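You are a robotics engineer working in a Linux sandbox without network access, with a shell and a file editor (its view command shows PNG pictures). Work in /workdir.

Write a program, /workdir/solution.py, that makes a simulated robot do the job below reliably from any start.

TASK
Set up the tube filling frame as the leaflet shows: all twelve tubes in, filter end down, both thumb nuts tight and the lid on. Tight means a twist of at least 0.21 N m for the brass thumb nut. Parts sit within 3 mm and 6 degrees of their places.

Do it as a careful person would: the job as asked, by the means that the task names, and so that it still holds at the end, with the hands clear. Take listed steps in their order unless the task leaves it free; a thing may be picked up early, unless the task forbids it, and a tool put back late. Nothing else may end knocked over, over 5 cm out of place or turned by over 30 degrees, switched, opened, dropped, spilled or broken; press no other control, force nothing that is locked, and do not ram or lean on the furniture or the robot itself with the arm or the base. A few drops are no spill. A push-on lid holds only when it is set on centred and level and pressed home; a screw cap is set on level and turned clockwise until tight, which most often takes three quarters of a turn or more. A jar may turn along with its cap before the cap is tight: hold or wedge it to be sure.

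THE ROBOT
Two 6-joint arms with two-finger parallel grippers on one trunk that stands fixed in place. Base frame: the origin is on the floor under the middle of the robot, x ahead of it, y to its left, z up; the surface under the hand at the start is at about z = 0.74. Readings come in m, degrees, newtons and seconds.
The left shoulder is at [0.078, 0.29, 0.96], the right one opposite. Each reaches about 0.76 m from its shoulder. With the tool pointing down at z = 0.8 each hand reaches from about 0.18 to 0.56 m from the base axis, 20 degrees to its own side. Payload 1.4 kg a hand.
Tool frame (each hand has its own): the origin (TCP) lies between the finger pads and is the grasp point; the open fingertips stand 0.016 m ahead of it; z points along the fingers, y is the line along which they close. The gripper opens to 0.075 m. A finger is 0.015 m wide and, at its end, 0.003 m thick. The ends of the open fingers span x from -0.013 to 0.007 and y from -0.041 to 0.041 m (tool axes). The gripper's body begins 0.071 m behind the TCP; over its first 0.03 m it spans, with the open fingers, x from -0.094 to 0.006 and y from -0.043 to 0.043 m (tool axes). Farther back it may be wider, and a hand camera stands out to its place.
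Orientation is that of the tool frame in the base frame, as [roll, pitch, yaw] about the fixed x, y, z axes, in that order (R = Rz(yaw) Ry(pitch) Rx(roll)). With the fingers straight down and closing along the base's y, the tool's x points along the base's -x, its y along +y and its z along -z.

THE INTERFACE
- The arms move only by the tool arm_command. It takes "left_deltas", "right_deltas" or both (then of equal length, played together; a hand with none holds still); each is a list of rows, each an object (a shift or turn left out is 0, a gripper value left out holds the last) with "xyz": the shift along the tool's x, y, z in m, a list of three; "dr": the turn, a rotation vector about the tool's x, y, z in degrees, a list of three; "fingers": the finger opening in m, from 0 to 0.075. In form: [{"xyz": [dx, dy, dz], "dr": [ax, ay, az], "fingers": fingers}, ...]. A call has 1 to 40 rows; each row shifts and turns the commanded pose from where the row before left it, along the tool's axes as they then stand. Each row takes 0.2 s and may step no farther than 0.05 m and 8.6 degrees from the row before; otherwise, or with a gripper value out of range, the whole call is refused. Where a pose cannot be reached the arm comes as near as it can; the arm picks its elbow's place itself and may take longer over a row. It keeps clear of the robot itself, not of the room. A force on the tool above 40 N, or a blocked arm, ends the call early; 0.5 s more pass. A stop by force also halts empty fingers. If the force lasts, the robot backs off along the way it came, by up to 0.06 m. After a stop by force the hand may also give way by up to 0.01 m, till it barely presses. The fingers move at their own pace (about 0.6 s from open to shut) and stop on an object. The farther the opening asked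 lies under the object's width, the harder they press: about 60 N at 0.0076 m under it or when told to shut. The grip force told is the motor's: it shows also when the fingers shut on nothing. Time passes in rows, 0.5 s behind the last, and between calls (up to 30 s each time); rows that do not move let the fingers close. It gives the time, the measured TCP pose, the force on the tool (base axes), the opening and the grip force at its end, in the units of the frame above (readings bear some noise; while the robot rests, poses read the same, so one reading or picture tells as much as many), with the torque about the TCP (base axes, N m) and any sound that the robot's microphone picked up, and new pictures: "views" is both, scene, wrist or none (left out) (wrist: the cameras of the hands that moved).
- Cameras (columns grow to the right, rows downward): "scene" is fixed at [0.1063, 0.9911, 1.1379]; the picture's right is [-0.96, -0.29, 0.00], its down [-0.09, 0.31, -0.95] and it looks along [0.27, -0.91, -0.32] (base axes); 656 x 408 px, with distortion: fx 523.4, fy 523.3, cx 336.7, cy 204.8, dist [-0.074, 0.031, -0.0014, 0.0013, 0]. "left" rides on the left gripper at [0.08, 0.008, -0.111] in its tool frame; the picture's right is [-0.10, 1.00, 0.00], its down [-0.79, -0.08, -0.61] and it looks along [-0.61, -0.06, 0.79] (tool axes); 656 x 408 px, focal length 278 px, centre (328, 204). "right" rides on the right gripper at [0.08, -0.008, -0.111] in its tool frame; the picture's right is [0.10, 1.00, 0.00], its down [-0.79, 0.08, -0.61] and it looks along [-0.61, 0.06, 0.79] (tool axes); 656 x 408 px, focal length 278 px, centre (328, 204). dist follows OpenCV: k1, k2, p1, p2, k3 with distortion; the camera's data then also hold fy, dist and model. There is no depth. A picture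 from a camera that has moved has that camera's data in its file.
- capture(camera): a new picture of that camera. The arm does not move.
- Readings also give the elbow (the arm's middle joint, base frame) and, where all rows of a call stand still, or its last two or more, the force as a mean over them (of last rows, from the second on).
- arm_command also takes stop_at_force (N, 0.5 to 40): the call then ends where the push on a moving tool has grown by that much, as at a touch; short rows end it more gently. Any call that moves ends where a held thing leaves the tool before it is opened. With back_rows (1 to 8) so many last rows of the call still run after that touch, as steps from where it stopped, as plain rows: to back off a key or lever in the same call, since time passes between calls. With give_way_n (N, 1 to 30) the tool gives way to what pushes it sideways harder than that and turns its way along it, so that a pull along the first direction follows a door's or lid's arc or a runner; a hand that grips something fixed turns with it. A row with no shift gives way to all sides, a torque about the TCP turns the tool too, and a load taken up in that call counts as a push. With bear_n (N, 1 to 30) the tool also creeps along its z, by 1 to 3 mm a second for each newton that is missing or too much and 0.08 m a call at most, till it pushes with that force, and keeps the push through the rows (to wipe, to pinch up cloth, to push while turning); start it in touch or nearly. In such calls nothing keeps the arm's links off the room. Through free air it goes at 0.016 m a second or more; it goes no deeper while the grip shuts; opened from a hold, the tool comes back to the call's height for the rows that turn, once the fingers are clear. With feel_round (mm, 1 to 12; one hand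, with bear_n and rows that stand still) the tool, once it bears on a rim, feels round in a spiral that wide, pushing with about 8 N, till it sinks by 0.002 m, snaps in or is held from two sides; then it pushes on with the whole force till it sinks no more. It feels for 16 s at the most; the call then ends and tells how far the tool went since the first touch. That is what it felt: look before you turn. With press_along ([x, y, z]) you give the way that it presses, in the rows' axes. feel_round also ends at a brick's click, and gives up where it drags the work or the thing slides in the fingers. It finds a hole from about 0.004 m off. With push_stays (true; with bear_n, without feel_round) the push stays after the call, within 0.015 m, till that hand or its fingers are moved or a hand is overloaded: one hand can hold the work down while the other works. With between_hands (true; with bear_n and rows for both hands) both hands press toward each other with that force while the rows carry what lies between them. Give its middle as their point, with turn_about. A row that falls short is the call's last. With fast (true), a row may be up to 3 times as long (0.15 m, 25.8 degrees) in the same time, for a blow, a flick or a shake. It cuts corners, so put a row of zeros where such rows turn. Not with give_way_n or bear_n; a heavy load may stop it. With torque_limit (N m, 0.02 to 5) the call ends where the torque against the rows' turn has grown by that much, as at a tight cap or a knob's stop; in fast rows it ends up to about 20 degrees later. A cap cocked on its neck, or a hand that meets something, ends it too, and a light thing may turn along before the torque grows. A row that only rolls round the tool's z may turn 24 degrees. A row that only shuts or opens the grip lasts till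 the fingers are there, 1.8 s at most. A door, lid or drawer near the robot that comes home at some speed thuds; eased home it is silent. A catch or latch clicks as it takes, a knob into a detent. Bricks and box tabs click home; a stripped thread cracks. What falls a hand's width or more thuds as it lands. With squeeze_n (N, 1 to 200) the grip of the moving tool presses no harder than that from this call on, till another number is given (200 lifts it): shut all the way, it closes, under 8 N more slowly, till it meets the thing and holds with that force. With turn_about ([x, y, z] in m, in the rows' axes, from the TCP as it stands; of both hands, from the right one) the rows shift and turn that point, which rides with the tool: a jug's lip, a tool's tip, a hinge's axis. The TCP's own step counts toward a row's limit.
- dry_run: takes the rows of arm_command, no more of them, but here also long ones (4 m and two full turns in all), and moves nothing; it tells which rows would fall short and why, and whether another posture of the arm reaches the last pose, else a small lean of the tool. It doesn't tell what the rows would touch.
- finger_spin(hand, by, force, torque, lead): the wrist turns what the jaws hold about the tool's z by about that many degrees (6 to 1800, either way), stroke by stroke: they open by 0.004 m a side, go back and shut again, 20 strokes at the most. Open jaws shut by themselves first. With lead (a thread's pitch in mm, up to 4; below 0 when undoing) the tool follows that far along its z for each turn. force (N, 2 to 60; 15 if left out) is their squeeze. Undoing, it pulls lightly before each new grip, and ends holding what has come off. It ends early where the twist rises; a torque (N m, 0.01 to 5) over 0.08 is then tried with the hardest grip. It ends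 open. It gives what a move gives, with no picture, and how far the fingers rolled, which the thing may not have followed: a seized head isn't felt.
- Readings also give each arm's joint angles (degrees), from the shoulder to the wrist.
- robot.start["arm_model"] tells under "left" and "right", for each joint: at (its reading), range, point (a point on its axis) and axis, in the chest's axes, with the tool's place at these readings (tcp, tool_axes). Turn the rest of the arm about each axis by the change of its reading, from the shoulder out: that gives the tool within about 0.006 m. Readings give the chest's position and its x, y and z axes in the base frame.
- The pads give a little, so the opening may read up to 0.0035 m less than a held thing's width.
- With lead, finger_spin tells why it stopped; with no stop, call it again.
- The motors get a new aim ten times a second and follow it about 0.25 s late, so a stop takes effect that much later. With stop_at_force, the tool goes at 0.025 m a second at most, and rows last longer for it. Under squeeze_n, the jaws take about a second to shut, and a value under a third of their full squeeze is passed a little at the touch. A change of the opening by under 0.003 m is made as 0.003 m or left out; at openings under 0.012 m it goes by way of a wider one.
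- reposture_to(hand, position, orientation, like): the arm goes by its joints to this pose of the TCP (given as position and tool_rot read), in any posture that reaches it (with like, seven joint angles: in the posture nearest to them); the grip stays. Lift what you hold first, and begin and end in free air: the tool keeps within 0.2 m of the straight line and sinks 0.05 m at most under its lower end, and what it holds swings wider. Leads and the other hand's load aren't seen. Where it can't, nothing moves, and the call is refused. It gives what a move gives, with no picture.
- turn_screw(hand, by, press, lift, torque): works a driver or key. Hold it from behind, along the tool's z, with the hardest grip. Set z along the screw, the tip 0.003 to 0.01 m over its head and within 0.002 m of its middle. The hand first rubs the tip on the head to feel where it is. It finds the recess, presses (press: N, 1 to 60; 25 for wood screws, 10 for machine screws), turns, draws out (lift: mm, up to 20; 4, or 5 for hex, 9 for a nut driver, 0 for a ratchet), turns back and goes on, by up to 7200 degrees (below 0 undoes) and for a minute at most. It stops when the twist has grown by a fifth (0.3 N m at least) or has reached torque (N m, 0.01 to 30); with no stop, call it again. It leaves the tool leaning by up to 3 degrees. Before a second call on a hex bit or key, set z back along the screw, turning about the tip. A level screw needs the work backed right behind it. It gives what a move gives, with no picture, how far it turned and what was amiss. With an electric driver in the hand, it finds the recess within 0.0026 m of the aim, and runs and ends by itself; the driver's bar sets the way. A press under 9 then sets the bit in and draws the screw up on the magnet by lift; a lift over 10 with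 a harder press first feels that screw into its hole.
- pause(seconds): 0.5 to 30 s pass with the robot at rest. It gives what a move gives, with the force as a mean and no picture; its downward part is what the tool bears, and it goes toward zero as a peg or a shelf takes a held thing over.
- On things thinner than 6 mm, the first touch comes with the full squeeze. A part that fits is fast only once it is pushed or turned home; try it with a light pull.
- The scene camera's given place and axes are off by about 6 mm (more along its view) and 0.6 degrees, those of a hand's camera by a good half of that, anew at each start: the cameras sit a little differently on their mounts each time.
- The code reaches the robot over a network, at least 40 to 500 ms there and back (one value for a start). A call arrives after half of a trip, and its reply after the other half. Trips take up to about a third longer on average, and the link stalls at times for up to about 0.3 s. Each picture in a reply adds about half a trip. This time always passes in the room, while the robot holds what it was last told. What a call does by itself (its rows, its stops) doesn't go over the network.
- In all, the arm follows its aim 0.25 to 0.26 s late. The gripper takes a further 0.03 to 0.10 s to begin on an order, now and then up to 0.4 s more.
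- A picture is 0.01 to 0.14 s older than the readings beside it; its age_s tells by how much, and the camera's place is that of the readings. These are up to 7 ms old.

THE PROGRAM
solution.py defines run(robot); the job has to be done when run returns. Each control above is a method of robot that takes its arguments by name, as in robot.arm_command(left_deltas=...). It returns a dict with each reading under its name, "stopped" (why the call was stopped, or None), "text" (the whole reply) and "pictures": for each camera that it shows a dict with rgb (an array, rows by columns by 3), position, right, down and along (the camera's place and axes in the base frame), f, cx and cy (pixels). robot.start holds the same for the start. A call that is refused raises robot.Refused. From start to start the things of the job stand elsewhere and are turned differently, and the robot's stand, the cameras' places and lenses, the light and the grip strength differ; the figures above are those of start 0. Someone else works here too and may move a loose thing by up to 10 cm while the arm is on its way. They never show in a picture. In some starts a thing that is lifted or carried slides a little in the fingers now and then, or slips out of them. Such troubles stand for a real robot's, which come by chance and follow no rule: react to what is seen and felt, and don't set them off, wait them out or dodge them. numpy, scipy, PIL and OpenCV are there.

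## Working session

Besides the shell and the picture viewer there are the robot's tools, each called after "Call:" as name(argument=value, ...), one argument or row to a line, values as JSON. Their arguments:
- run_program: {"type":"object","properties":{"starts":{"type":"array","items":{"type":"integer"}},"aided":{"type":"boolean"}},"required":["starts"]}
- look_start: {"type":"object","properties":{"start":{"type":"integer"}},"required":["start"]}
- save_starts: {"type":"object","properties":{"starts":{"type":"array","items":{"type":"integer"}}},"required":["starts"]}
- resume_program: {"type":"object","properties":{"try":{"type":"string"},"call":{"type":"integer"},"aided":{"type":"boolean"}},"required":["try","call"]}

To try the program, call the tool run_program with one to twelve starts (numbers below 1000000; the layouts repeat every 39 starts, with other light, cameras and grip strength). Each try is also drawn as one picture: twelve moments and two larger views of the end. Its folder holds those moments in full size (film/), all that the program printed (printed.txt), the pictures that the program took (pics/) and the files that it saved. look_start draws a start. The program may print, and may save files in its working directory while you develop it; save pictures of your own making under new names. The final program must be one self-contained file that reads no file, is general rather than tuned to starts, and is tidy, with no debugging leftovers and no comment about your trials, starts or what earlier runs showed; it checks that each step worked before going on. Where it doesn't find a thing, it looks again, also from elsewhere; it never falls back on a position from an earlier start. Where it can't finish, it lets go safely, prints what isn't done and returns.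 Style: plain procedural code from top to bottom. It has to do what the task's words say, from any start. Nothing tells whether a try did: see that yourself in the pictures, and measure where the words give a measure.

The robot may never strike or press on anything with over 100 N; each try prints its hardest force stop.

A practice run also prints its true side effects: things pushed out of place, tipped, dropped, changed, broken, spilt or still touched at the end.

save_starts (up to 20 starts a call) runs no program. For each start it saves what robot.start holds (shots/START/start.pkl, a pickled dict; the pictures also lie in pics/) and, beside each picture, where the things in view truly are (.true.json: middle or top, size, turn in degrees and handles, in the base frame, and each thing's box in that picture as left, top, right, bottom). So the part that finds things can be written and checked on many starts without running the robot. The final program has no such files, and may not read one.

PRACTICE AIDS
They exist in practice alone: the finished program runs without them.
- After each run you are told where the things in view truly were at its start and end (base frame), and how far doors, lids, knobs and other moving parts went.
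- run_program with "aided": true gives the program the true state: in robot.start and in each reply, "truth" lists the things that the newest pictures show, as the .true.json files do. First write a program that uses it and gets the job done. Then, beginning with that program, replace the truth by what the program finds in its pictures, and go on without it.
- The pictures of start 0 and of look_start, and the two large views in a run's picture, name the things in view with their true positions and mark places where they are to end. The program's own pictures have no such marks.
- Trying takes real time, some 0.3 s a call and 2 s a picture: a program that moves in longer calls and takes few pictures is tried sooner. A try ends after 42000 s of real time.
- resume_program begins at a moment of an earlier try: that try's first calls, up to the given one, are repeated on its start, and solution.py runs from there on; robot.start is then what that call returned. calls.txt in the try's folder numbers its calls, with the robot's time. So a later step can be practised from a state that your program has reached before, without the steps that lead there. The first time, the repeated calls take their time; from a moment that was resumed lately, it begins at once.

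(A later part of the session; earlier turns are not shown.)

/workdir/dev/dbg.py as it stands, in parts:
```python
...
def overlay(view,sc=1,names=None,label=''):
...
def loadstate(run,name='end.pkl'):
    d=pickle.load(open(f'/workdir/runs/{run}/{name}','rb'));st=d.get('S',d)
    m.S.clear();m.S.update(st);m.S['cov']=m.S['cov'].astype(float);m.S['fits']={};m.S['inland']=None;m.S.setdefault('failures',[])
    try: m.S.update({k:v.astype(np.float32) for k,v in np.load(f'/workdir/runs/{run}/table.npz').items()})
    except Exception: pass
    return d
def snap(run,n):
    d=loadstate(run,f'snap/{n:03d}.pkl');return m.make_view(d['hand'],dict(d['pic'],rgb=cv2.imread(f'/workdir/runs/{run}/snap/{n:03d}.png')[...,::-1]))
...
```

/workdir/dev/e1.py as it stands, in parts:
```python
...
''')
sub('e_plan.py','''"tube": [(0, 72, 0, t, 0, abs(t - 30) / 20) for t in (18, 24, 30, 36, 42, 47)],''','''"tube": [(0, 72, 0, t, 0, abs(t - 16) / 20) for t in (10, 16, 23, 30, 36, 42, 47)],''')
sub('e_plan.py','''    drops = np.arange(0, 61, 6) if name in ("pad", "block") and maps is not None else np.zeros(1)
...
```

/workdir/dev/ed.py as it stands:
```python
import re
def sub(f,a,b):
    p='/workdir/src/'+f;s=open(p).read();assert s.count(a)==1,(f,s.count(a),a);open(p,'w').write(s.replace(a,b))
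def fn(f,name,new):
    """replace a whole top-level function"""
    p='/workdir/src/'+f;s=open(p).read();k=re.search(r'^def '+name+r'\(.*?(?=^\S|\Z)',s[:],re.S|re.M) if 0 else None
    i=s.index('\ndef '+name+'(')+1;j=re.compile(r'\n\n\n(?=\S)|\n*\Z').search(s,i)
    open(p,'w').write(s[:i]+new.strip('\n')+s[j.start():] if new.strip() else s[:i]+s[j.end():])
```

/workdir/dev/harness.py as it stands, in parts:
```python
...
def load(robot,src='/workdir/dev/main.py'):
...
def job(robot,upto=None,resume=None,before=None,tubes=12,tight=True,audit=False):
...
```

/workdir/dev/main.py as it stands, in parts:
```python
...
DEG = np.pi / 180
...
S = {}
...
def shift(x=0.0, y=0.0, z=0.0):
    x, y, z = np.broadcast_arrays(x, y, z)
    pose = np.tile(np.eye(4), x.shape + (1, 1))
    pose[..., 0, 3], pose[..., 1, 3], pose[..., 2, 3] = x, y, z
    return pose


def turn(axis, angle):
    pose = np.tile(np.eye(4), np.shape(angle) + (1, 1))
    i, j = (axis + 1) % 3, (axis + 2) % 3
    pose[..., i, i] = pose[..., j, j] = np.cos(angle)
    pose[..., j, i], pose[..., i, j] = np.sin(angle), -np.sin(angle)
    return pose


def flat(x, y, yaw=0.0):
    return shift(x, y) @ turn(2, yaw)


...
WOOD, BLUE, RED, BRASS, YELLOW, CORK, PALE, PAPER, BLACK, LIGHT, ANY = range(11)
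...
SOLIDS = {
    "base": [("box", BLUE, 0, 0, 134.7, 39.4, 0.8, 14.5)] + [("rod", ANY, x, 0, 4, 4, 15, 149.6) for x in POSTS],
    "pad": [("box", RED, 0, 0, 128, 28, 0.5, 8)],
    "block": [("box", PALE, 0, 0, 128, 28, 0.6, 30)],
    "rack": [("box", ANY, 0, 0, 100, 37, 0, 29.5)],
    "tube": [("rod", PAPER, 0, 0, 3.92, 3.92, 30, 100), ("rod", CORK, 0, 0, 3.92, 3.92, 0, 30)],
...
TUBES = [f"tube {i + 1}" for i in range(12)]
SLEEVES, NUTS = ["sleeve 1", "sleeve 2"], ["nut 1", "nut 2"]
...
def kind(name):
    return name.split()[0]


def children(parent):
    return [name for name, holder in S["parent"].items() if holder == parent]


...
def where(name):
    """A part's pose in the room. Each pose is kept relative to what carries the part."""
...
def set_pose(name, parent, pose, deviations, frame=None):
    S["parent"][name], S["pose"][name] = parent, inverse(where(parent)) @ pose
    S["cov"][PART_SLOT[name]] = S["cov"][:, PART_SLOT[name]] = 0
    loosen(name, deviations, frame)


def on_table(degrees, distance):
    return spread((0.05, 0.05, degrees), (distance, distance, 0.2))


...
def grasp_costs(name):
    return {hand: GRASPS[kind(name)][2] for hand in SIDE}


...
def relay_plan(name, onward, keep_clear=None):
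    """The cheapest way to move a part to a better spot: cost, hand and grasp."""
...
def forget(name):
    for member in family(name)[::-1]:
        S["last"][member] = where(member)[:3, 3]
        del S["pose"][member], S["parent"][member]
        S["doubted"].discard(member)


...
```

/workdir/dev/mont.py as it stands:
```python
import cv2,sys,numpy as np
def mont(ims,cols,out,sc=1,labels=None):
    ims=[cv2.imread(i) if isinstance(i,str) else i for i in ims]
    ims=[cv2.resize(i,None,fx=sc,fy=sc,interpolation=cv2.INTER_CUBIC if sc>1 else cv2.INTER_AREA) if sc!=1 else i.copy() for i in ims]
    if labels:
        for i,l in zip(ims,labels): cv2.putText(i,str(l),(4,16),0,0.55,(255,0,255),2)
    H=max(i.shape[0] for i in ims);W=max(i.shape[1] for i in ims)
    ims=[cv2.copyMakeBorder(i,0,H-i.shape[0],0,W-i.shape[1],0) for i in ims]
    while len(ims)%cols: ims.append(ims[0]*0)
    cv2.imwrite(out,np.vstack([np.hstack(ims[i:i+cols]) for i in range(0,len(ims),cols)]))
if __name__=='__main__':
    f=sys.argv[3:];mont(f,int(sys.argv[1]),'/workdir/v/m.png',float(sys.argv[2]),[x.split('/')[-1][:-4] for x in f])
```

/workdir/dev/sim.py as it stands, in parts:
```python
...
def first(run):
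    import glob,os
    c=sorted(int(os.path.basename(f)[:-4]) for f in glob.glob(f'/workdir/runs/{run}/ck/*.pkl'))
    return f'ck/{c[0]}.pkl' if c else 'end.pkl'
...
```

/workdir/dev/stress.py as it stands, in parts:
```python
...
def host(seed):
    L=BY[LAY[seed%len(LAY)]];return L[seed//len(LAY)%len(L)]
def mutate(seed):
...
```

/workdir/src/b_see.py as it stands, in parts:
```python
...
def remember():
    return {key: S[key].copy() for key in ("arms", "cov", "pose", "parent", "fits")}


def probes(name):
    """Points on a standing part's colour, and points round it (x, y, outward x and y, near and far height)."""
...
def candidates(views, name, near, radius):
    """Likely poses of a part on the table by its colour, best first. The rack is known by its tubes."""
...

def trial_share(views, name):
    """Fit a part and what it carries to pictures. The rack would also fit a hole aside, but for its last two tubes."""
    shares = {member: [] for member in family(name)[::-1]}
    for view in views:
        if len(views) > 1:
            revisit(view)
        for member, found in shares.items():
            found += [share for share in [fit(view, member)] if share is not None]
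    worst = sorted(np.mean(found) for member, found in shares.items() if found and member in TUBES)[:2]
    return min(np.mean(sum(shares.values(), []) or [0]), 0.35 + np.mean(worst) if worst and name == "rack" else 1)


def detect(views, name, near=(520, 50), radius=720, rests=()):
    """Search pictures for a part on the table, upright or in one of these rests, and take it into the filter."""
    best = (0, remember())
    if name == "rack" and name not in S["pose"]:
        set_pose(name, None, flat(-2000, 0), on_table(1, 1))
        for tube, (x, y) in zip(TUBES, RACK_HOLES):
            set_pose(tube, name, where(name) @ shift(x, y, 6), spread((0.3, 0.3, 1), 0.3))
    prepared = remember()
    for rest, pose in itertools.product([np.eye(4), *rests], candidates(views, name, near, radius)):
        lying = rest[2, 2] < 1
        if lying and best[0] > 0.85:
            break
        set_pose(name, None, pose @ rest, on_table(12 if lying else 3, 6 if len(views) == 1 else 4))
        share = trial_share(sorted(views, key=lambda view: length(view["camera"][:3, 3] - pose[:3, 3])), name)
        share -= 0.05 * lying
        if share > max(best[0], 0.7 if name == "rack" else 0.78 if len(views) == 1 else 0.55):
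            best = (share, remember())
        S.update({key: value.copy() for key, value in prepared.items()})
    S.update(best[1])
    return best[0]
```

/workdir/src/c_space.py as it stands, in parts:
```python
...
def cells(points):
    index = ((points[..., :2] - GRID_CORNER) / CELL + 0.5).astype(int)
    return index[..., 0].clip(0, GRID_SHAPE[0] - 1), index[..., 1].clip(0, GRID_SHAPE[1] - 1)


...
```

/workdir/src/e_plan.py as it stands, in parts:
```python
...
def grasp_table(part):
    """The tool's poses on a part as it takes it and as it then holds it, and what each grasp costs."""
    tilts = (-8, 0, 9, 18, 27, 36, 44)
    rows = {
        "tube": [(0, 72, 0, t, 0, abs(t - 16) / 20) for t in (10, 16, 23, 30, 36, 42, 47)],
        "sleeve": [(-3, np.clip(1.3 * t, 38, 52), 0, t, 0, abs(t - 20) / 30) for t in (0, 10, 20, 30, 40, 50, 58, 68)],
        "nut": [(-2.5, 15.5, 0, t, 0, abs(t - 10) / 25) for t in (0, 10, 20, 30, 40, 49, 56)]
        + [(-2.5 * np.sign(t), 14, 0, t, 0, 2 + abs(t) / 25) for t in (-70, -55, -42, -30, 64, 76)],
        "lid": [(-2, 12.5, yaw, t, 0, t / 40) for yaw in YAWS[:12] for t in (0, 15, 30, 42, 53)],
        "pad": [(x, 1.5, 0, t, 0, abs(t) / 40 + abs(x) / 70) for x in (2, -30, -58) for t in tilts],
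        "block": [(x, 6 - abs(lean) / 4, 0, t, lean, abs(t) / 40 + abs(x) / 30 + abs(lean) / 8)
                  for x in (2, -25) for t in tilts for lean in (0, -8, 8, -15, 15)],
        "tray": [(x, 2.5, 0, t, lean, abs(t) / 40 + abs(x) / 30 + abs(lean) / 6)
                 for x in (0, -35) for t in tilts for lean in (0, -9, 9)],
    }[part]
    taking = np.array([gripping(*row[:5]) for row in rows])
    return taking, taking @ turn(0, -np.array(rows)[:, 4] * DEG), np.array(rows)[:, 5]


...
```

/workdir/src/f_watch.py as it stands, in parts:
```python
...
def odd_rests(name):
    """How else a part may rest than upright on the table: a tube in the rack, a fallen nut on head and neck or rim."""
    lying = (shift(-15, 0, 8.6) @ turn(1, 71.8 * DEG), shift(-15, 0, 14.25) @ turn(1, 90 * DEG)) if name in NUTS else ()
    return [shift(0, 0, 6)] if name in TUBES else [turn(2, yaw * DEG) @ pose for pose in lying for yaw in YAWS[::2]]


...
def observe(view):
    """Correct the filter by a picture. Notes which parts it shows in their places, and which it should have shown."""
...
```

View /workdir/v/m.png

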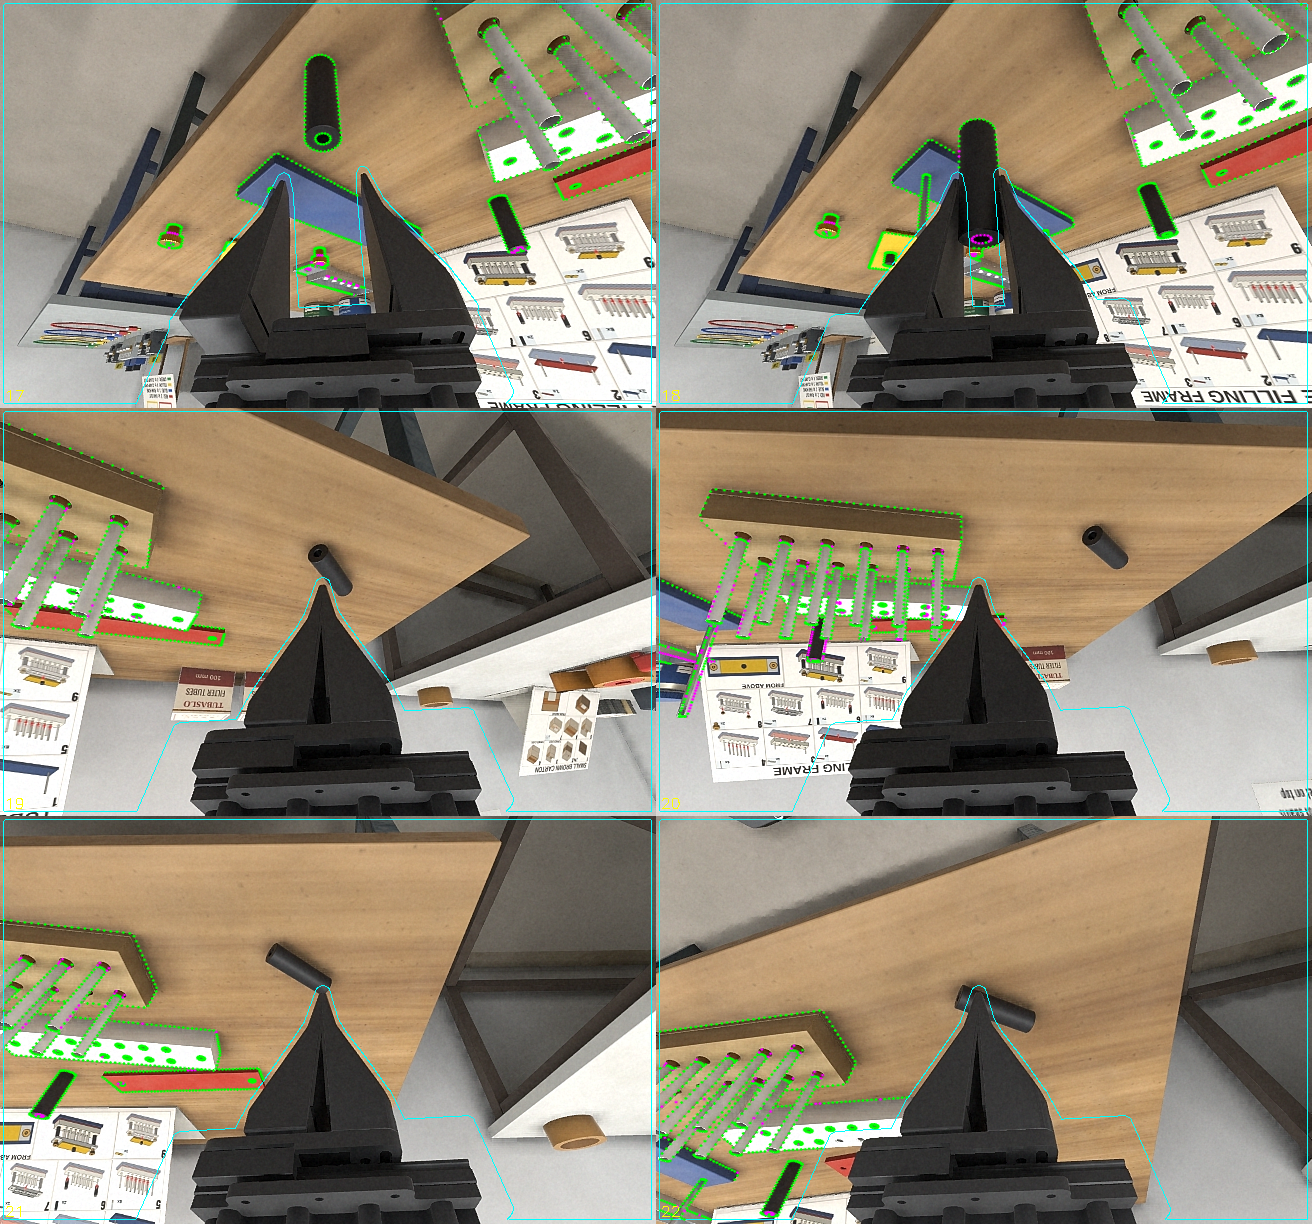

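```bash
cd /workdir; sed -n 1,34p src/b_see.py; sed -n 108,256p src/b_see.py; sed -n 12,76p src/c_space.py
```

```text
# ---------------------------------------------------------------- shapes of the hand and the arm

# z, front edge, back edge and thickness of a finger
FINGER = np.array([(16, 7, -5, 1.4), (-12, 8, -32, 5.9), (-20, 8, -40, 8.7), (-38, 8, -60, 16.2), (-52, 8, -94, 21.9),
                   (-64, 8, -94, 25)])
# opposite corners of the left hand's body, its motor, the wrist, the camera's stalk and the camera
HAND_BOXES = (((-96, -45, -85), (6, 45, -62)), ((-94, -22, -107), (-73, 22, -85)), ((-73, -29, -150), (-15, 29, -85)),
              ((-15, -12, -130), (76, 18, -114)), ((76, -6, -132), (100, 22, -108)))
# link, centre and radius of balls that cover the arm up to the wrist
ARM_BALLS = ([(1, (0, 0, z), 50) for z in (90, 180, 264)] + [(2, (-60, 0, z), 42) for z in (20, 75, 130, 185)]
             + [(3, (0, 0, 0), 42), (3, (0, 0, 74), 38), (3, (-40, 0, 74), 36), (3, (-70, 0, 74), 36)])


def corners(low, high):
    return np.array(list(itertools.product(*zip(low, high))), float)


def hand_pieces(hand, opening):
    """The corners of the hand's convex pieces in the tool frame."""
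    pieces = [corners(*box) for box in HAND_BOXES]
    for side, i in itertools.product((-1, 1), range(len(FINGER) - 1)):
        pieces.append(np.array([(x, side * (opening / 2 + y), z) for z, front, back, thickness in FINGER[i:i + 2]
                                for x in (front, back) for y in (0, thickness)]))
    return np.array(pieces) * (1, SIDE[hand], 1)


def arm_balls(hand, angles):
    frames = link_frames(hand, angles)
    return np.stack([apply(frames[link], centre) for link, centre, _ in ARM_BALLS], -2)


# ---------------------------------------------------------------- pictures




def edge_table(part):
    """Rows of point, tangent, the two faces' normals, outward direction, colour, solid, edge number and spacing."""
    rows, up, number = [], np.array([0.0, 0, 1]), itertools.count()

    def add(points, tangent, first, second, outward, colour, solid):
        columns = [np.broadcast_to(v, points.shape) for v in (points, tangent, first, second, outward)]
        tail = (colour, solid, next(number), length(points[1] - points[0]))
        rows.append(np.c_[np.hstack(columns), np.tile(tail, (len(points), 1))])

    def circle(count):
        angles = np.arange(count) * 2 * np.pi / count
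        return np.c_[np.cos(angles), np.sin(angles), np.zeros(count)]

    for solid, (form, colour, x, y, half_x, half_y, bottom, top) in enumerate(SOLIDS[part]):
        centre, half = np.array([x, y, (bottom + top) / 2]), np.array([half_x, half_y, (top - bottom) / 2])
        if form == "rod":
            rim = circle(28 if half_x > 6 else 16)
            for end in (up, -up):
                add(centre + (rim + end) * half, np.cross(up, rim), end, rim, end + rim, colour, solid)
            continue
        for axis, a, b in itertools.product(range(3), (-1, 1), (-1, 1)):
            along, first, second = np.eye(3)[axis], a * np.eye(3)[(axis + 1) % 3], b * np.eye(3)[(axis + 2) % 3]
            count = int(half[axis] / 2.8)
            outer = form != "wall" or (first + second)[:2] @ (x, y) > 0
            if count > 1 and outer and (form == "box" or (first + second)[2] > 0):
                steps = (np.arange(count)[:, None] + 0.5) * 2 / count - 1
                faces = (first, second, first + second) if form == "box" else (up, 0, first + second - up)
                add(centre + (first + second + steps * along) * half, along, *faces, colour, solid)
    for x, y, radius, z in HOLES.get(part, ()):
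        rim = circle(16)
        add((x, y, z) + radius * rim, np.cross(up, rim), up, 0, -rim, ANY if radius > 6 else LIGHT, 0)
    return np.vstack(rows)


def face_table(part):
    """Ten planes round each solid, a little wider than it is."""
    angles = np.arange(8) * np.pi / 4
    normals = np.r_[np.c_[np.cos(angles), np.sin(angles), np.zeros(8)], [(0, 0, 1), (0, 0, -1)]]
    offsets = []
    for form, _, x, y, half_x, half_y, bottom, top in SOLIDS[part]:
        width = np.full(8, half_x) if form == "rod" else abs(normals[:8, :2]) @ (half_x, half_y)
        offsets.append(np.r_[width + 1.2 + normals[:8, :2] @ (x, y), top, -bottom])
    return normals, np.array(offsets)


EDGES = {part: edge_table(part) for part in SOLIDS}
FACES = {part: face_table(part) for part in SOLIDS}


def occluders(camera):
    """The faces of all solids in the camera's frame, and whose they are."""
    normals, offsets, owners = [np.zeros((0, 10, 3))], [np.zeros((0, 10))], []
    for name in S["pose"]:
        pose = inverse(camera) @ where(name)
        turned, distances = FACES[kind(name)][0] @ pose[:3, :3].T, FACES[kind(name)][1]
        normals.append(np.broadcast_to(turned, distances.shape + (3,)))
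        offsets.append(distances + turned @ pose[:3, 3])
        owners += [10 * PARTS.index(name) + solid for solid in range(len(distances))]
    return np.concatenate(normals), np.concatenate(offsets), np.array(owners, int)


def hidden(blockers, points, owners):
    normals, offsets, others = blockers
    slopes = normals @ points.T
    crossings = offsets[..., None] / np.where(abs(slopes) < 1e-9, 1e-9, slopes)
    enter = np.where(slopes < 0, crossings, 0).max(1)
    leave = np.where(slopes > 0, crossings, np.inf).min(1)
    return ((enter < leave) & (enter < 1 - 1.5 / length(points)) & (others[:, None] != owners)).any(0)


def edge_rows(name, eye):
    """The rows of the edge table that show from a point, and the flanks of round solids; for a hand, its fingers."""
    if name in SIDE:
        zs = np.arange(10.0, -50, -1.5)
        ys = S["opening"][name] / 2 + np.interp(-zs, -FINGER[:, 0], FINGER[:, 3])
        return np.array([(8, side * y, z, 0, side * rise, -1.5, *[0, side, 0] * 3, BLACK, 0, side * (9 - z // 20), 1.5)
                         for y, z, rise in zip(ys, zs, np.gradient(ys)) for side in (-1, 1)])
    table = EDGES[kind(name)].copy()
    if name == "pad" and S["parent"][name] in SIDE:
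        table[:, 1] *= S["opening"][S["parent"][name]] / 56
    if S["parent"][name] is not None:
        table[table[:, 15] == PALE, 15] = PAPER
    if name == "tray":
        table = table[(table[:, 15] != ANY) | (length(eye - table[:, :3]) < 200)]
    facing = (unit(eye - table[:, :3])[:, None] * table[:, 6:12].reshape(-1, 2, 3)).sum(2)
    mirroring = (table[:, 15] == BLUE) & (facing.max(1) < 0.3)
    rows = [table[((facing > 0.08).sum(1) == 1) & ~mirroring]]
    for solid, (form, colour, x, y, radius, _, bottom, top) in enumerate(SOLIDS[kind(name)]):
        offset = eye[:2] - (x, y)
        if form == "rod" and length(offset) > radius + 25:
            zs = np.arange(bottom + 3, top - 1, 4)
            for side in (-1, 1):
                angle = np.arctan2(offset[1], offset[0]) + side * np.arccos(radius / length(offset))
                out = (np.cos(angle), np.sin(angle), 0)
                row = np.tile((x + radius * out[0], y + radius * out[1], 0, 0, 0, 1, *out * 3, colour, solid,
                               40 + 2 * solid + (side > 0), 0), (len(zs), 1))
                row[:, 2], row[:, 18] = zs, 4 * np.cos(np.arctan2(eye[2] - zs, length(offset)))
                rows.append(row)
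    return np.vstack(rows)


def outline(view, name, pose, blockers):
    """The visible edge points of a part whose pose is given in the camera's frame."""
    eye = inverse(pose)[:3, 3]
    table = edge_rows(name, eye)
    points = apply(pose, table[:, :3])
    if name not in SIDE:
        seen = (points[:, 2] > 45) & ~view["mask"][pixel_index(view, project(view, points))]
        seen[seen] = ~hidden(blockers, points[seen], 10 * PARTS.index(name) + table[seen, 16])
        table, points = table[seen], points[seen]
    planes = np.cross(table[:, 3:6], table[:, :3] - eye)
    planes *= np.sign((planes * table[:, 12:15]).sum(1))[:, None]
    normals = planes @ pose[:2, :3].T
    scale = view["focal"] / points[:, 2]
    slopes = planes * (scale / (length(normals) + 1e-9))[:, None]
    return dict(local=table[:, :3], points=points, pixels=project(view, points), normals=unit(normals), scale=scale,
                slopes=np.c_[np.cross(table[:, :3], slopes), slopes], colour=table[:, 15].astype(int),
                edge=table[:, 17].astype(int), weight=np.minimum(1, table[:, 18] * scale / 3))


def sample(image, pixels):
    pixels = pixels.astype(np.float32)
    return cv2.remap(image, pixels[..., 0], pixels[..., 1], cv2.INTER_CUBIC, borderMode=cv2.BORDER_REPLICATE)


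def find_edges(view, line, reach):
    """How far along its normal each edge point has a step from its colour, and whether it has one."""
    steps = np.arange(-reach - 2, reach + 2.01, 0.5)
    pixels = line["pixels"][:, None] + steps[:, None] * line["normals"][:, None]
    along = line["normals"][:, None, ::-1] * (-0.8, 0.8)
    profile = np.mean([sample(view["rgb"], pixels + k * along) for k in (-1, 0, 1)], 0).clip(0, 255)
    linear = (profile / 255) ** 2.2
    slope = length(linear[:, 4:-2] - linear[:, 2:-4])
    contrast = length(profile[:, 6:-2] - profile[:, 2:-6])
    colour = view["maps"][(line["colour"][:, None], *pixel_index(view, pixels))]
    fall = np.where(line["colour"][:, None] == ANY, 0.3, colour[:, :-8] - colour[:, 8:])
    fall = np.maximum(fall, 0.15 * colour[:, :-8] * (line["colour"][:, None] == PAPER))
    peak = (slope[:, 1:-1] >= slope[:, 2:]) & (slope[:, 1:-1] > slope[:, :-2]) & (contrast > 10) & (fall > 0.05)
    score = peak * np.minimum(contrast, 60) * np.minimum(fall, 0.5) * np.exp(-(steps[4:-4] / reach) ** 2)
    rows, best = np.arange(len(score)), score.argmax(1)
    before, middle, after = (slope[rows, best + k] for k in range(3))
    offsets = steps[4:-4][best] + 0.25 * (before - after) / np.minimum(before - 2 * middle + after, -1e-9)
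    found = score.max(1) > 0
    return np.where(found, offsets, 0), found


def relative(view, name):
def cells(points):
    index = ((points[..., :2] - GRID_CORNER) / CELL + 0.5).astype(int)
    return index[..., 0].clip(0, GRID_SHAPE[0] - 1), index[..., 1].clip(0, GRID_SHAPE[1] - 1)


def distance_from(mask):
    return CELL * cv2.distanceTransform((~mask).astype(np.uint8), cv2.DIST_L2, 5)


def lattice(low, high, spacing):
    """Points on the faces of a box."""
    axes = [np.linspace(a, b, int(np.ceil((b - a) / spacing)) + 1) for a, b in zip(low, high)]
    points = np.stack(np.meshgrid(*axes), -1).reshape(-1, 3)
    return points[((points == low) | (points == high)).any(1)]


def solid_points(solid):
    form, _, x, y, half_x, half_y, bottom, top = solid
    if form != "rod":
        return lattice((x - half_x, y - half_y, bottom), (x + half_x, y + half_y, top), 14)
    return np.array([(x + half_x * np.cos(a), y + half_y * np.sin(a), z) for a in np.arange(12) * np.pi / 6
                     for z in np.linspace(bottom, top, 4)])


PART_POINTS = {part: [solid_points(solid) for solid in solids] for part, solids in SOLIDS.items()}
BODY_POINTS = np.vstack([lattice(low, high, 11) for low, high in HAND_BOXES])
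FINGER_POINTS = np.array([(x, y, z) for z in (16, 12, 8, 3, -2, -8, -14, -21, -29, -37, -45, -53, -61)
                          for front, back, thickness in [[np.interp(-z, -FINGER[:, 0], row) for row in FINGER.T[1:]]]
                          for x in np.linspace(back, front, 2 + int((front - back) / 9)) for y in (0, thickness)])


def hand_points(hand, opening):
    finger = FINGER_POINTS + (0, opening / 2, 0)
    return np.vstack([finger, finger * (1, -1, 1), BODY_POINTS * (1, SIDE[hand], 1)])


def part_points(name):
    """Points on a part and on all that it carries, in its own frame."""
    carried = [apply(S["pose"][child], part_points(child)) for child in children(name)]
    return np.vstack(PART_POINTS[kind(name)] + carried)


def carrier(name):
    """The hand that carries a part, or None."""
    return name if name is None or name in SIDE else carrier(S["parent"][name])


def part_heights(names):
    heights = np.zeros(GRID_SHAPE, np.float32)
    shapes = [apply(where(name), points) for name in names for points in PART_POINTS[kind(name)]]
    for points in sorted(shapes, key=lambda shape: shape[:, 2].max()):
        hull = cv2.convexHull(((points[:, :2] - GRID_CORNER)[:, ::-1] * 16 / CELL).round().astype(np.int32))
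        cv2.fillConvexPoly(heights, hull, float(points[:, 2].max()), shift=4)
    return heights


def standing(skip=()):
    return [name for name in S["pose"] if carrier(name) is None and name not in skip]


def with_robot(heights):
    x, y = GRID[..., 0], GRID[..., 1]
    return np.where(x > 170, heights, np.where((x < 100) & (abs(y) < 70), 900, 150)).astype(np.float32)
```

```bash
cd /workdir/dev; export PYTHONPATH=.:$PYTHONPATH; grep -n "odd_rests\|probes(\|candidates(\|detect(" ../src/*.py | cut -c1-170; sed -n 184,233p ../src/d_move.py; cat sim.py stress.py
```

```text
../src/b_see.py:388:def probes(name):
../src/b_see.py:400:def tube_probes(places, gaps):
../src/b_see.py:436:def candidates(views, name, near, radius):
../src/b_see.py:442:        pattern = tube_probes(places, [(x, y) for x in (-112, -96, -64, -32, 0, 32, 64, 96, 112) for y in (-18, 18)])
../src/b_see.py:444:        pattern = probes(name) + (0.6,)
../src/b_see.py:460:        single = tube_probes([(0, 0)], [(-11, 0), (11, 0), (0, -11), (0, 11)])
../src/b_see.py:491:def detect(views, name, near=(520, 50), radius=720, rests=()):
../src/b_see.py:499:    for rest, pose in itertools.product([np.eye(4), *rests], candidates(views, name, near, radius)):
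../src/d_move.py:222:                    detect([view], name)
../src/d_move.py:228:                    detect(views, name)
../src/f_watch.py:7:def odd_rests(name):
../src/f_watch.py:79:            if share < 0.4 and name != "rack" and detect([view], name, pose[:2, 3], 130, odd_rests(name)):
../src/f_watch.py:168:        if len(views) > 1 and detect(views, name, centre[:2], radius + 60, odd_rests(name)) and confirm(name):


def fit_all(view, names):
    view["shares"].update({name: fit(view, name) for name in list(names)})


def missing():
    return [name for name in PARTS[:10] if name not in S["pose"]]


def pin_room(name):
    """Pictures tell only how things lie to each other. Take one part's pose as given, lest all drift off the map."""
    jacobian = where_with_jacobian(name)[1]
    cross = S["cov"] @ jacobian.T
    shrink(cross, jacobian @ cross, np.diag(spread((90, 90, 0.1), (0.7, 0.7, 100)) ** -2))


def survey():
    """Look over the table with both hands, find all parts and learn the errors of the arms."""
    S["ground"] = with_robot(160)
    for hand in SIDE:
        fit(make_view(hand, S["robot"].start["pictures"][hand]), hand)
    for hand in SIDE:
        fit(set_fingers(hand, 0, 5, look=True, squeeze_n=10), hand)
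    prior, views = remember(), []
    park("right")
    for hand, side in SIDE.items():
        for x, y, z, yaw, tilt, lean in SURVEY[::side]:
            views.append(travel(hand, pointing(x, side * y, z, side * yaw, tilt, side * lean), look=True))
        park(hand)
    for number, play in enumerate((8, 4, 1, 1)):
        S["fits"].clear()
        for view in views:
            age_filter(view["hand"], np.inf, play)
            fit_all(view, S["pose"])
            for name in missing():
                if name in ("block", "pad", "lid", "base") and number < 3:
                    note_camera(view)
                    detect([view], name)
            note_camera(view)
        if number == 2:
            map_table(views)
            for name, _ in itertools.product(missing(), range(3)):
                if name not in S["pose"]:
                    detect(views, name)
        else:
            solve_afresh(views, prior, max(1, play / 2))
    map_table(views)
    for name in children(None)[:1]:
        pin_room(name)
"""kinematic dry run of the whole job on a saved survey"""
import sys,build
from dbg import *
from mock import Mock
import types,traceback
def first(run):
    import glob,os
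    c=sorted(int(os.path.basename(f)[:-4]) for f in glob.glob(f'/workdir/runs/{run}/ck/*.pkl'))
    return f'ck/{c[0]}.pkl' if c else 'end.pkl'
def dry(run,verbose=0,mutate=None):
    loadstate(run,first(run));label=mutate() if mutate else run;m.S.update(lead={},hold={},failures=[],posture=(None,np.zeros(6)));R=Mock(m,0);S=m.S;S.update(robot=R,doubted=set(),last={},random=np.random.default_rng(0))
    for h in m.SIDE:
        P=m.link_frames(h,S['joints'][h])[6];R.r[h+'_position']=list((P[:3,3]+(0,0,740))/1000);R.r[h+'_tool_rot']=list(m.Rotation.from_matrix(P[:3,:3]).as_euler('xyz',degrees=True));R.r[h+'_opening']=0;R.r[h+'_torque']=[0,0,.5]
    m.FRICTION[:]=0;m.STIFFNESS[:]=10**8;m.note_readings(R.r);S['aim']=dict(S['joints']);S['bias']={h:np.zeros(6) for h in m.SIDE};S['slack']={h:np.zeros(6) for h in m.SIDE}
    log=[];m.print=lambda *a:log.append('RETRY('+str(a[1])+')')
    m.make_view=lambda h,p:dict(hand=h)
    def observe(v): v.update(shown=set(m.PARTS),hidden=set());S['doubted'].clear();return v
    m.observe=observe
    def grip(h,n,f=0): R.r[h+'_opening']=m.WIDTH[m.kind(n)]/1000;S['opening'][h]=m.WIDTH[m.kind(n)]
    m.grip=grip
    def wrap(name,f):
        o=ORIG.setdefault(name,getattr(m,name))
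        def g(*a,**k):
            r=o(*a,**k);t=f(r,*a)
            if t: log.append(t)
            return r
        setattr(m,name,g)
    wrap('draw_in',lambda r,n:f'draw{m.length((m.where(n)-m.SHOULDER["right"])[:2,3]):.0f}')
    sf=ORIG.setdefault('set_fingers',m.set_fingers)
    m.set_fingers=lambda h,o,*a,**k:sf(h,12 if o==0 and k.get('squeeze_n')==20 else o,*a,**k)
    wrap('tow',lambda r,n,p,w,pa:f'tow:{n}{len(pa)*12-12}')
    wrap('put_on_table',lambda r,h,n,*a:f'stage:{h[0]}{n}')
    wrap('put_in_frame',lambda r,h,n:r and m.kind(n)!='tube' and f'{h[0]}:{n}'+(f'(drop{S["drop"]:.0f})' if S.get("drop") else ''))
    o=ORIG.setdefault('let_go',m.let_go)
    def let_go(h,n,par,pose,dev): S['drop']=max(0,round(m.where(n)[2,3]-pose[2,3]));return o(h,n,par,pose,dev)
    m.let_go=let_go
    t=time.time();ims=[topview(label)];ok=True
    try:
        m.persist(m.station_base);log.append(f'st{m.station_costs(m.where("base")[None])[0]:.1f}');b=m.where('base');ims=None
        for n in ['pad','block']+['tube']*12+m.SLEEVES+['tray']+m.NUTS+['lid']:
            m.persist(m.advance,m.next_tube() if n=='tube' else n)
            for k in m.NUTS if n=='nut 2' else ():
                h,poses=m.stroke_plan(k)[1:];log.append(h and f'{h[0]}{len(poses)}');m.persist(m.tighten,k)
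        for h in m.SIDE: m.withdraw(h)
    except Exception as e:
        ok=False;log.append(f'FAIL {n if "n" in dir() else ""} {e}')
        if verbose or not isinstance(e,RuntimeError): traceback.print_exc()
    print(label,f'{time.time()-t:.0f}s {__import__("resource").getrusage(0).ru_maxrss>>10}M {R.calls}c',' '.join(map(str,log)),flush=True)
    fin=topview(label);pickle.dump({k:v for k,v in S.items() if k!='robot'},open('/tmp/simend.pkl','wb'));b=m.where('base');loadstate(run,first(run));mutate and mutate()
    return topview(label,[('base',b,(255,255,255))]) if ok else fin
ORIG={}
if __name__=='__main__':
    mont([dry(r,len(sys.argv)==2) for r in sys.argv[1:]],2,'/workdir/v/m.png')
"""dry runs on logged surveys (present table maps) with noise and a moved part: stress.py A-B [step] or stress.py SEED"""
import sys,glob,os,sim
from dbg import *
RUNS=sorted(os.path.basename(f)[:-4] for f in glob.glob('/workdir/dev/pool/*.pkl'))
BY={}
for r in RUNS: BY.setdefault(int(r.split('start')[1])%39,[]).append(r)
LAY=sorted(BY);RNG=[None];SP=m.set_pose
def set_pose(name,parent,pose,*a,**k):
    g=RNG[0];who=sys._getframe(1).f_code.co_name
    if who=='tow': pose=m.shift(*g.normal(0,3,2))@pose@m.turn(2,g.normal(0,2.5)*m.DEG)
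    elif who in('let_go','draw_in') and parent is None: pose=m.shift(*g.normal(0,1.5,2))@pose@m.turn(2,g.normal(0,1)*m.DEG)
    elif who=='pick': pose=pose@m.shift(g.normal(0,1.),0,g.normal(0,.7))
    return SP(name,parent,pose,*a,**k)
m.set_pose=set_pose
def host(seed):
    L=BY[LAY[seed%len(LAY)]];return L[seed//len(LAY)%len(L)]
def mutate(seed):
    g=RNG[0]=np.random.default_rng(seed);run=host(seed);ck,gr,inl=pickle.load(open(f'/workdir/dev/pool/{run}.pkl','rb'));m.S['ground']=gr.astype(np.float32);m.S['inland']=inl.astype(np.float32)
    for n in m.children(None): m.S['pose'][n]=m.shift(*g.normal(0,1.5,2))@m.S['pose'][n]
    moved=''
    if g.random()<MOVE:
        n=g.choice(['pad','block','tray','lid','base']+m.NUTS+m.SLEEVES);d=m.distance_from(m.part_heights([o for o in m.children(None) if o!=n])>0);old=m.where(n)
        for k in range(50):
            a=g.uniform(0,6.28);r=g.uniform(40,100);p=m.shift(r*np.cos(a),r*np.sin(a))@old@m.turn(2,g.normal(0,15)*m.DEG);c=m.cells(m.apply(p,m.PART_POINTS[m.kind(n)][0]))
            reach=lambda p:min(m.length((p-m.SHOULDER[h])[:2,3]) for h in m.SIDE)
            if d[c].min()>20 and m.S['inland'][c].min()>15 and reach(p)<max(reach(old)+20,650): m.S['pose'][n]=p;moved=f'+{n}{r:.0f}';break
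    return f'{seed}:{run[-3:]}L{int(run.split("start")[1])%39}{moved}'
MOVE=.4
if __name__=='__main__':
    a=sys.argv[1:];seeds=range(*map(int,a[0].split('-')),int(a[1]) if len(a)>1 else 1) if '-' in a[0] else list(map(int,a));ims=[]
    for s in seeds:
        im=sim.dry(host(s),len(seeds)==1,lambda:mutate(s))
        if len(seeds)<7: ims.append(im)
    if ims: mont(ims,2,'/workdir/v/m.png')
```

```bash
cd /workdir/dev; export PYTHONPATH=.:$PYTHONPATH; cat > /tmp/e3.py <<'EOF'
from ed import *
sub('b_see.py','''def probes(name):
    """Points on a standing part's colour, and points round it (x, y, outward x and y, near and far height)."""
    _, colour, _, _, half_x, half_y, bottom, top = SOLIDS[kind(name)][0]
''','''def probes(solid):
    """Points on a solid's colour, and points round it (x, y, outward x and y, near and far height)."""
    _, colour, _, _, half_x, half_y, bottom, top = solid
''')
sub('b_see.py','''def candidates(views, name, near, radius):
    """Likely poses of a part on the table by its colour, best first. The rack is known by its tubes."""
''','''def candidates(views, name, solid, near, radius):
    """Likely poses of a part of this shape on the table by its colour, best first. The rack is known by its tubes."""
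''')
sub('b_see.py','pattern = probes(name) + (0.6,)','pattern = probes(solid) + (0.6,)')
sub('b_see.py','''def trial_share(views, name):''','''def trial_poses(views, name, near, radius, fallen):
    """Where a part may be, upright first.

    Once it has left the fingers, a tube may also be in the rack, a nut lie on head and neck or on its rim, and a
    sleeve on its side; the end toward the robot then counts as the top.
    """
    poses = candidates(views, name, SOLIDS[kind(name)][0], near, radius)
    if fallen and name in TUBES:
        return poses + [pose @ shift(0, 0, 6) for pose in poses]
    if fallen and name in NUTS:
        rests = shift(-15, 0, 8.6) @ turn(1, 71.8 * DEG), shift(-15, 0, 14.25) @ turn(1, 90 * DEG)
        return poses + [pose @ turn(2, yaw * DEG) @ rest for rest in rests for yaw in range(0, 360, 30) for pose in poses]
    if fallen and name in SLEEVES:
        return poses + [pose @ turn(2, np.pi * (pose[0, 0] < 0)) @ shift(35.5, 0, 11) @ turn(1, -90 * DEG)
                        for pose in candidates(views, name, ("box", BLACK, 0, 0, 35, 11, 0, 15), near, radius)]
    return poses


def trial_share(views, name):''')
sub('b_see.py','''def detect(views, name, near=(520, 50), radius=720, rests=()):
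    """Search pictures for a part on the table, upright or in one of these rests, and take it into the filter."""''',
'''def detect(views, name, near=(520, 50), radius=720, fallen=False):
    """Search pictures for a part on the table, and take it into the filter."""''')
sub('b_see.py','''    for rest, pose in itertools.product([np.eye(4), *rests], candidates(views, name, near, radius)):
        lying = rest[2, 2] < 1
''','''    for pose in trial_poses(views, name, near, radius, fallen):
        lying = pose[2, 2] < 0.9
''')
sub('b_see.py','set_pose(name, None, pose @ rest, on_table(12','set_pose(name, None, pose, on_table(12')
fn('f_watch.py','odd_rests','')
sub('f_watch.py','130, odd_rests(name))','130, fallen=True)')
sub('f_watch.py','radius + 60, odd_rests(name))','radius + 60, fallen=True)')
sub('e_plan.py','''for t in (0, 10, 20, 30, 40, 50, 58, 68)],''','''for t in (0, 10, 20, 30, 40, 50, 58, 68)]
        + [(4, 6 - 0.75 * t, 0, t, 0, 3) for t in (-66, -57, -48, -40)],''')
EOF
python3 /tmp/e3.py; python3 -c "import build"; sed -n 1,10p ../src/f_watch.py; awk 'length>120{print FILENAME": "FNR}' ../src/*.py
cat > t100.py <<'EOF'
from dbg import *
run='050_start1026';views=[];ims=[]
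for n in range(19,27):
    v=snap(run,n);m.observe(v);views=views[-5:]+[v]
    if len(views)>1:
        t=time.time();b=m.remember();r=m.detect(views,'sleeve 1',np.array((448.3,416.8)),170 if n<25 else 760,True)
        if r:
            P=m.where('sleeve 1');print(n,round(r,2),P[:3,3],P[:3,2],time.time()-t);ims.append(overlay(v,1,['sleeve 1'],str(n)))
        else: print(n,0)
        m.S.update(b)
    t=time.time();r=m.detect([v],'sleeve 1',np.array((448.3,416.8)),130,True)
    if r: P=m.where('sleeve 1');print(' single',n,round(r,2),P[:3,3],P[:3,2],time.time()-t)
mont(ims[:4],2,'/workdir/v/m.png')
EOF
python3 t100.py
```

```text
# ---------------------------------------------------------------- keeping track of the parts

SURE = 0.6
TABLE_MIDDLE = np.array([480.0, 50, 0])


def bulk(view, name):
    """Of a part and the long parts on it, those that a picture should show, the plainest first.

    The rack is faint against the table, so its tubes stand for it.
../src/b_see.py: 490
20 0.76 [515.29 512.1   11.  ] [-0.66 -0.75  0.  ] 0.32234835624694824
21 0.73 [517.07 513.22  11.  ] [-0.66 -0.75  0.  ] 0.3280966281890869
22 0.71 [516.58 512.85  11.02] [-0.66 -0.75  0.  ] 0.34229469299316406
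23 0.72 [516.43 513.12  11.02] [-0.66 -0.75  0.  ] 0.37234997749328613
24 0.74 [515.95 513.04  11.01] [-0.66 -0.75  0.  ] 0.4864511489868164
 single 24 0.79 [515.79 512.81  10.99] [-0.66 -0.75  0.  ] 0.11113452911376953
25 0.73 [515.7  512.5   11.01] [-0.66 -0.75  0.  ] 0.6699903011322021
26 0.71 [515.39 512.45  11.01] [-0.66 -0.75  0.  ] 0.49534153938293457
```

```bash
cd /workdir/dev; export PYTHONPATH=.:$PYTHONPATH; sed -n 77,97p ../src/c_space.py; cat > t101.py <<'EOF'
from dbg import *
import glob,os
loadstate('050_start1026');print('false',m.S['inland'][m.cells(np.array([320.,-120]))])
R=[]
for f in glob.glob('../runs/04[5-9]_*/ck')+glob.glob('../runs/050_*/ck'):
    run=f.split('/')[2];c=sorted(int(os.path.basename(x)[:-4]) for x in glob.glob(f+'/*.pkl'))
    if not c: continue
    loadstate(run,f'ck/{c[0]}.pkl')
    if m.S['inland'] is None: continue
    for n in m.children(None): R.append((float(m.S['inland'][m.cells(m.where(n)[:3,3])]),n,run))
R.sort();print(len(R));print(*R[:25],sep='\n')
EOF
python3 t101.py
```

```text
def map_table(views):
    """Find the bare table by its wood. What stands behind it is taken to be tall, the more so the farther back.

    The strips that the parts themselves hide count as bare.
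    """
    votes, chances = np.zeros((2,) + GRID_SHAPE)
    for view in views:
        points = apply(inverse(view["camera"]), GRID)
        index = pixel_index(view, project(view, points))
        seen = (points[..., 2] > 50) & (length(points) < 2.8 * view["camera"][2, 3]) & ~known_pixels(view, ())[index]
        votes += seen & (view["maps"][WOOD][index] > 0.6)
        chances += seen
    wood = (votes > 0.3 * chances) | (distance_from(part_heights(standing()) > 0) < np.where(chances, 12, 40))
    wood = distance_from(distance_from(distance_from(wood) > 3) > 12) < 9
    contours = cv2.findContours(wood.astype(np.uint8), cv2.RETR_EXTERNAL, cv2.CHAIN_APPROX_NONE)[0]
    bare = cv2.fillPoly(np.zeros(GRID_SHAPE, np.uint8), [max(contours, key=cv2.contourArea)], 1) > 0
    behind = ~bare & (bare.cumsum(0) > 0)
    aside = ~bare.any(0)
    heights = np.where(behind, np.minimum(100 + 2.5 * distance_from(~behind), 300), 110 * aside)
    S.update(ground=with_robot(heights), inland=distance_from(~bare) - distance_from(bare))

false -44.0
599
(22.0, 'sleeve 2', '047_start317')
(30.0, 'sleeve 2', '050_start1050')
(32.0, 'sleeve 2', '045_start270')
(38.0, 'sleeve 2', '049_start348')
(39.15625, 'tray', '045_start722')
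(39.96875, 'sleeve 2', '048_start330')
(39.96875, 'tray', '049_start337')
(43.53125, 'pad', '045_start722')
(44.0, 'nut 1', '049_start337')
(44.0, 'nut 2', '047_start314')
(44.0, 'nut 2', '050_start1016')
(45.5625, 'nut 1', '045_start722')
(46.0, 'nut 1', '048_start329')
(46.0, 'nut 1', '050_start1039')
(46.0, 'nut 2', '048_start353')
(48.0, 'sleeve 1', '050_start1026')
(49.5625, 'sleeve 2', '045_start761')
(50.0, 'sleeve 2', '045_start800')
(51.1875, 'sleeve 2', '045_start722')
(52.0, 'nut 1', '047_start315')
(52.0, 'nut 1', '049_start343')
(52.0, 'nut 1', '049_start355')
(52.0, 'nut 2', '045_start237')
(54.0, 'nut 1', '047_start323')
(54.0, 'sleeve 1', '049_start349')
```

View /workdir/v/m.png

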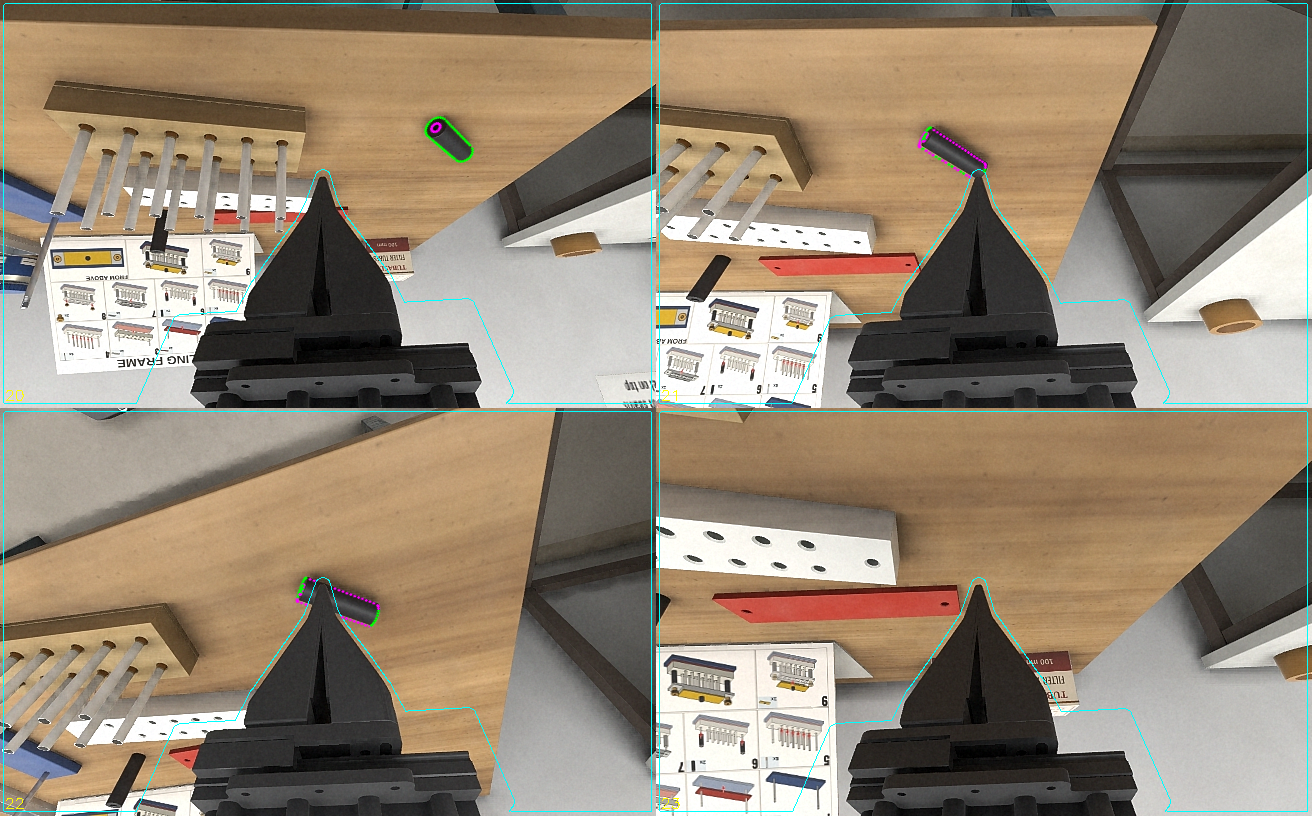

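```bash
cd /workdir/dev; export PYTHONPATH=.:$PYTHONPATH; cat > /tmp/e4.py <<'EOF'
from ed import *
sub('b_see.py','''        return poses + [pose @ turn(2, yaw * DEG) @ rest for rest in rests for yaw in range(0, 360, 30) for pose in poses]
''','''        return poses + [pose @ turn(2, i * 30 * DEG) @ rest for rest in rests for i in range(12) for pose in poses]
''')
EOF
python3 /tmp/e4.py; python3 -c "import build"
cat > t102.py <<'EOF'
"""can a lying sleeve be stood up: map over place and yaw"""
import sys,stress,sim
from dbg import *
stress.MOVE=0
seed=int(sys.argv[1]);run=stress.host(seed);loadstate(run,sim.first(run));stress.mutate(seed);m.S.update(lead={},hold={},failures=[],doubted=set(),random=np.random.default_rng(0))
n='sleeve 1'
for o in ['pad','block','tray','lid','rack','nut 1','nut 2','sleeve 2']: m.S['last']={};m.forget(o)
m.S['pose']['base']=m.flat(430,-80,np.pi/2)
on=m.grasp_costs(n)
for x,y in [(380,130),(420,300),(480,480),(520,250),(600,300),(680,300),(600,100),(600,-300)]:
    out=[]
    for yaw in range(-90,91,22):
        m.S['pose'][n]=m.flat(x,y,yaw*m.DEG)@m.shift(35.5,0,11)@m.turn(1,-90*m.DEG)
        c,h,g=m.relay_plan(n,on)
        out.append(f'{c:5.1f}{h[0]}{np.degrees(np.arctan2(np.hypot(*g[0][:2,2]),-g[0][2,2]))*np.sign(-g[0][2,0]):+3.0f}' if h else '     --  ')
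    print(x,y,int(m.S['inland'][m.cells(np.array([x,y]))]),' '.join(out),flush=True)
EOF
time python3 t102.py 12
```

```text
380 130 122   3.1l+58   4.9l-48   4.8l-48   4.8l-48   4.7l-48   4.2l+58   3.1l+58   3.1l+58   3.6l+68
420 300 160   3.0l+58   3.2l+58   4.9l-48   4.9l-48   4.6l-48   4.9l-48   4.9l-48   3.1l+58   3.0l+58
480 480 220      --     3.1l+58   3.0l+58   5.1l-48   4.7l-48   4.8l-48   4.9l-48   5.0l-48   3.1l+58
520 250 206   3.0l+58   3.3l+58   4.9l-48   4.9l-48   4.7l-48   5.0l-48   5.0l-48   3.1l+58   3.0l+58
600 300 124      --     3.2l+58   5.0l-48   5.0l-48   4.7l-48   5.0l-48   5.1l-48   3.2l+58      --  
680 300 44      --        --     5.2l-40   5.2l-48   4.9l-48   5.1l-48   5.3l-48      --        --  
600 100 134      --     5.3l-48   5.0l-48   5.0l-48   4.9l-48      --     4.3l+68   6.0r-40      --  
600 -300 204      --     3.2r+58   5.0r-48   5.0r-48   4.7r-48   5.0r-48   5.1r-48   3.4r+68      --  
real	0m39.086s
user	0m34.903s
sys	0m4.371s
```

```bash
cd /workdir/dev; export PYTHONPATH=.:$PYTHONPATH; python3 - <<'EOF'
import pickle
d=pickle.load(open('../runs/050_start1026/snap/019.pkl','rb'));print(d['call'],d['S']['failures'],d['S']['last'])
pickle.dump(dict(S=d['S'],done=['survey']),open(f"../runs/050_start1026/ck/{d['call']}.pkl",'wb'))
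EOF
sed -n 26,32p ../runs/050_start1026/calls.txt | cut -c1-120
cat > ../solution.py <<'EOF'
import sys;sys.path.insert(0,'/workdir/dev')
import harness
def run(robot): harness.job(robot,resume=('050_start1026',29))
EOF
```

```text
29 [('left', array([ 0.28250856,  0.52677345,  1.97521168,  0.30020402, -0.00320174,
        0.02487372]))] {'sleeve 1': array([448.25146232, 416.82717665, 142.49133596])}
26 113.7 s arm_command
27 115.1 s arm_command
28 116.3 s arm_command
29 118.7 s arm_command
30 121.3 s arm_command
31 125.0 s arm_command
32 127.7 s arm_command
```

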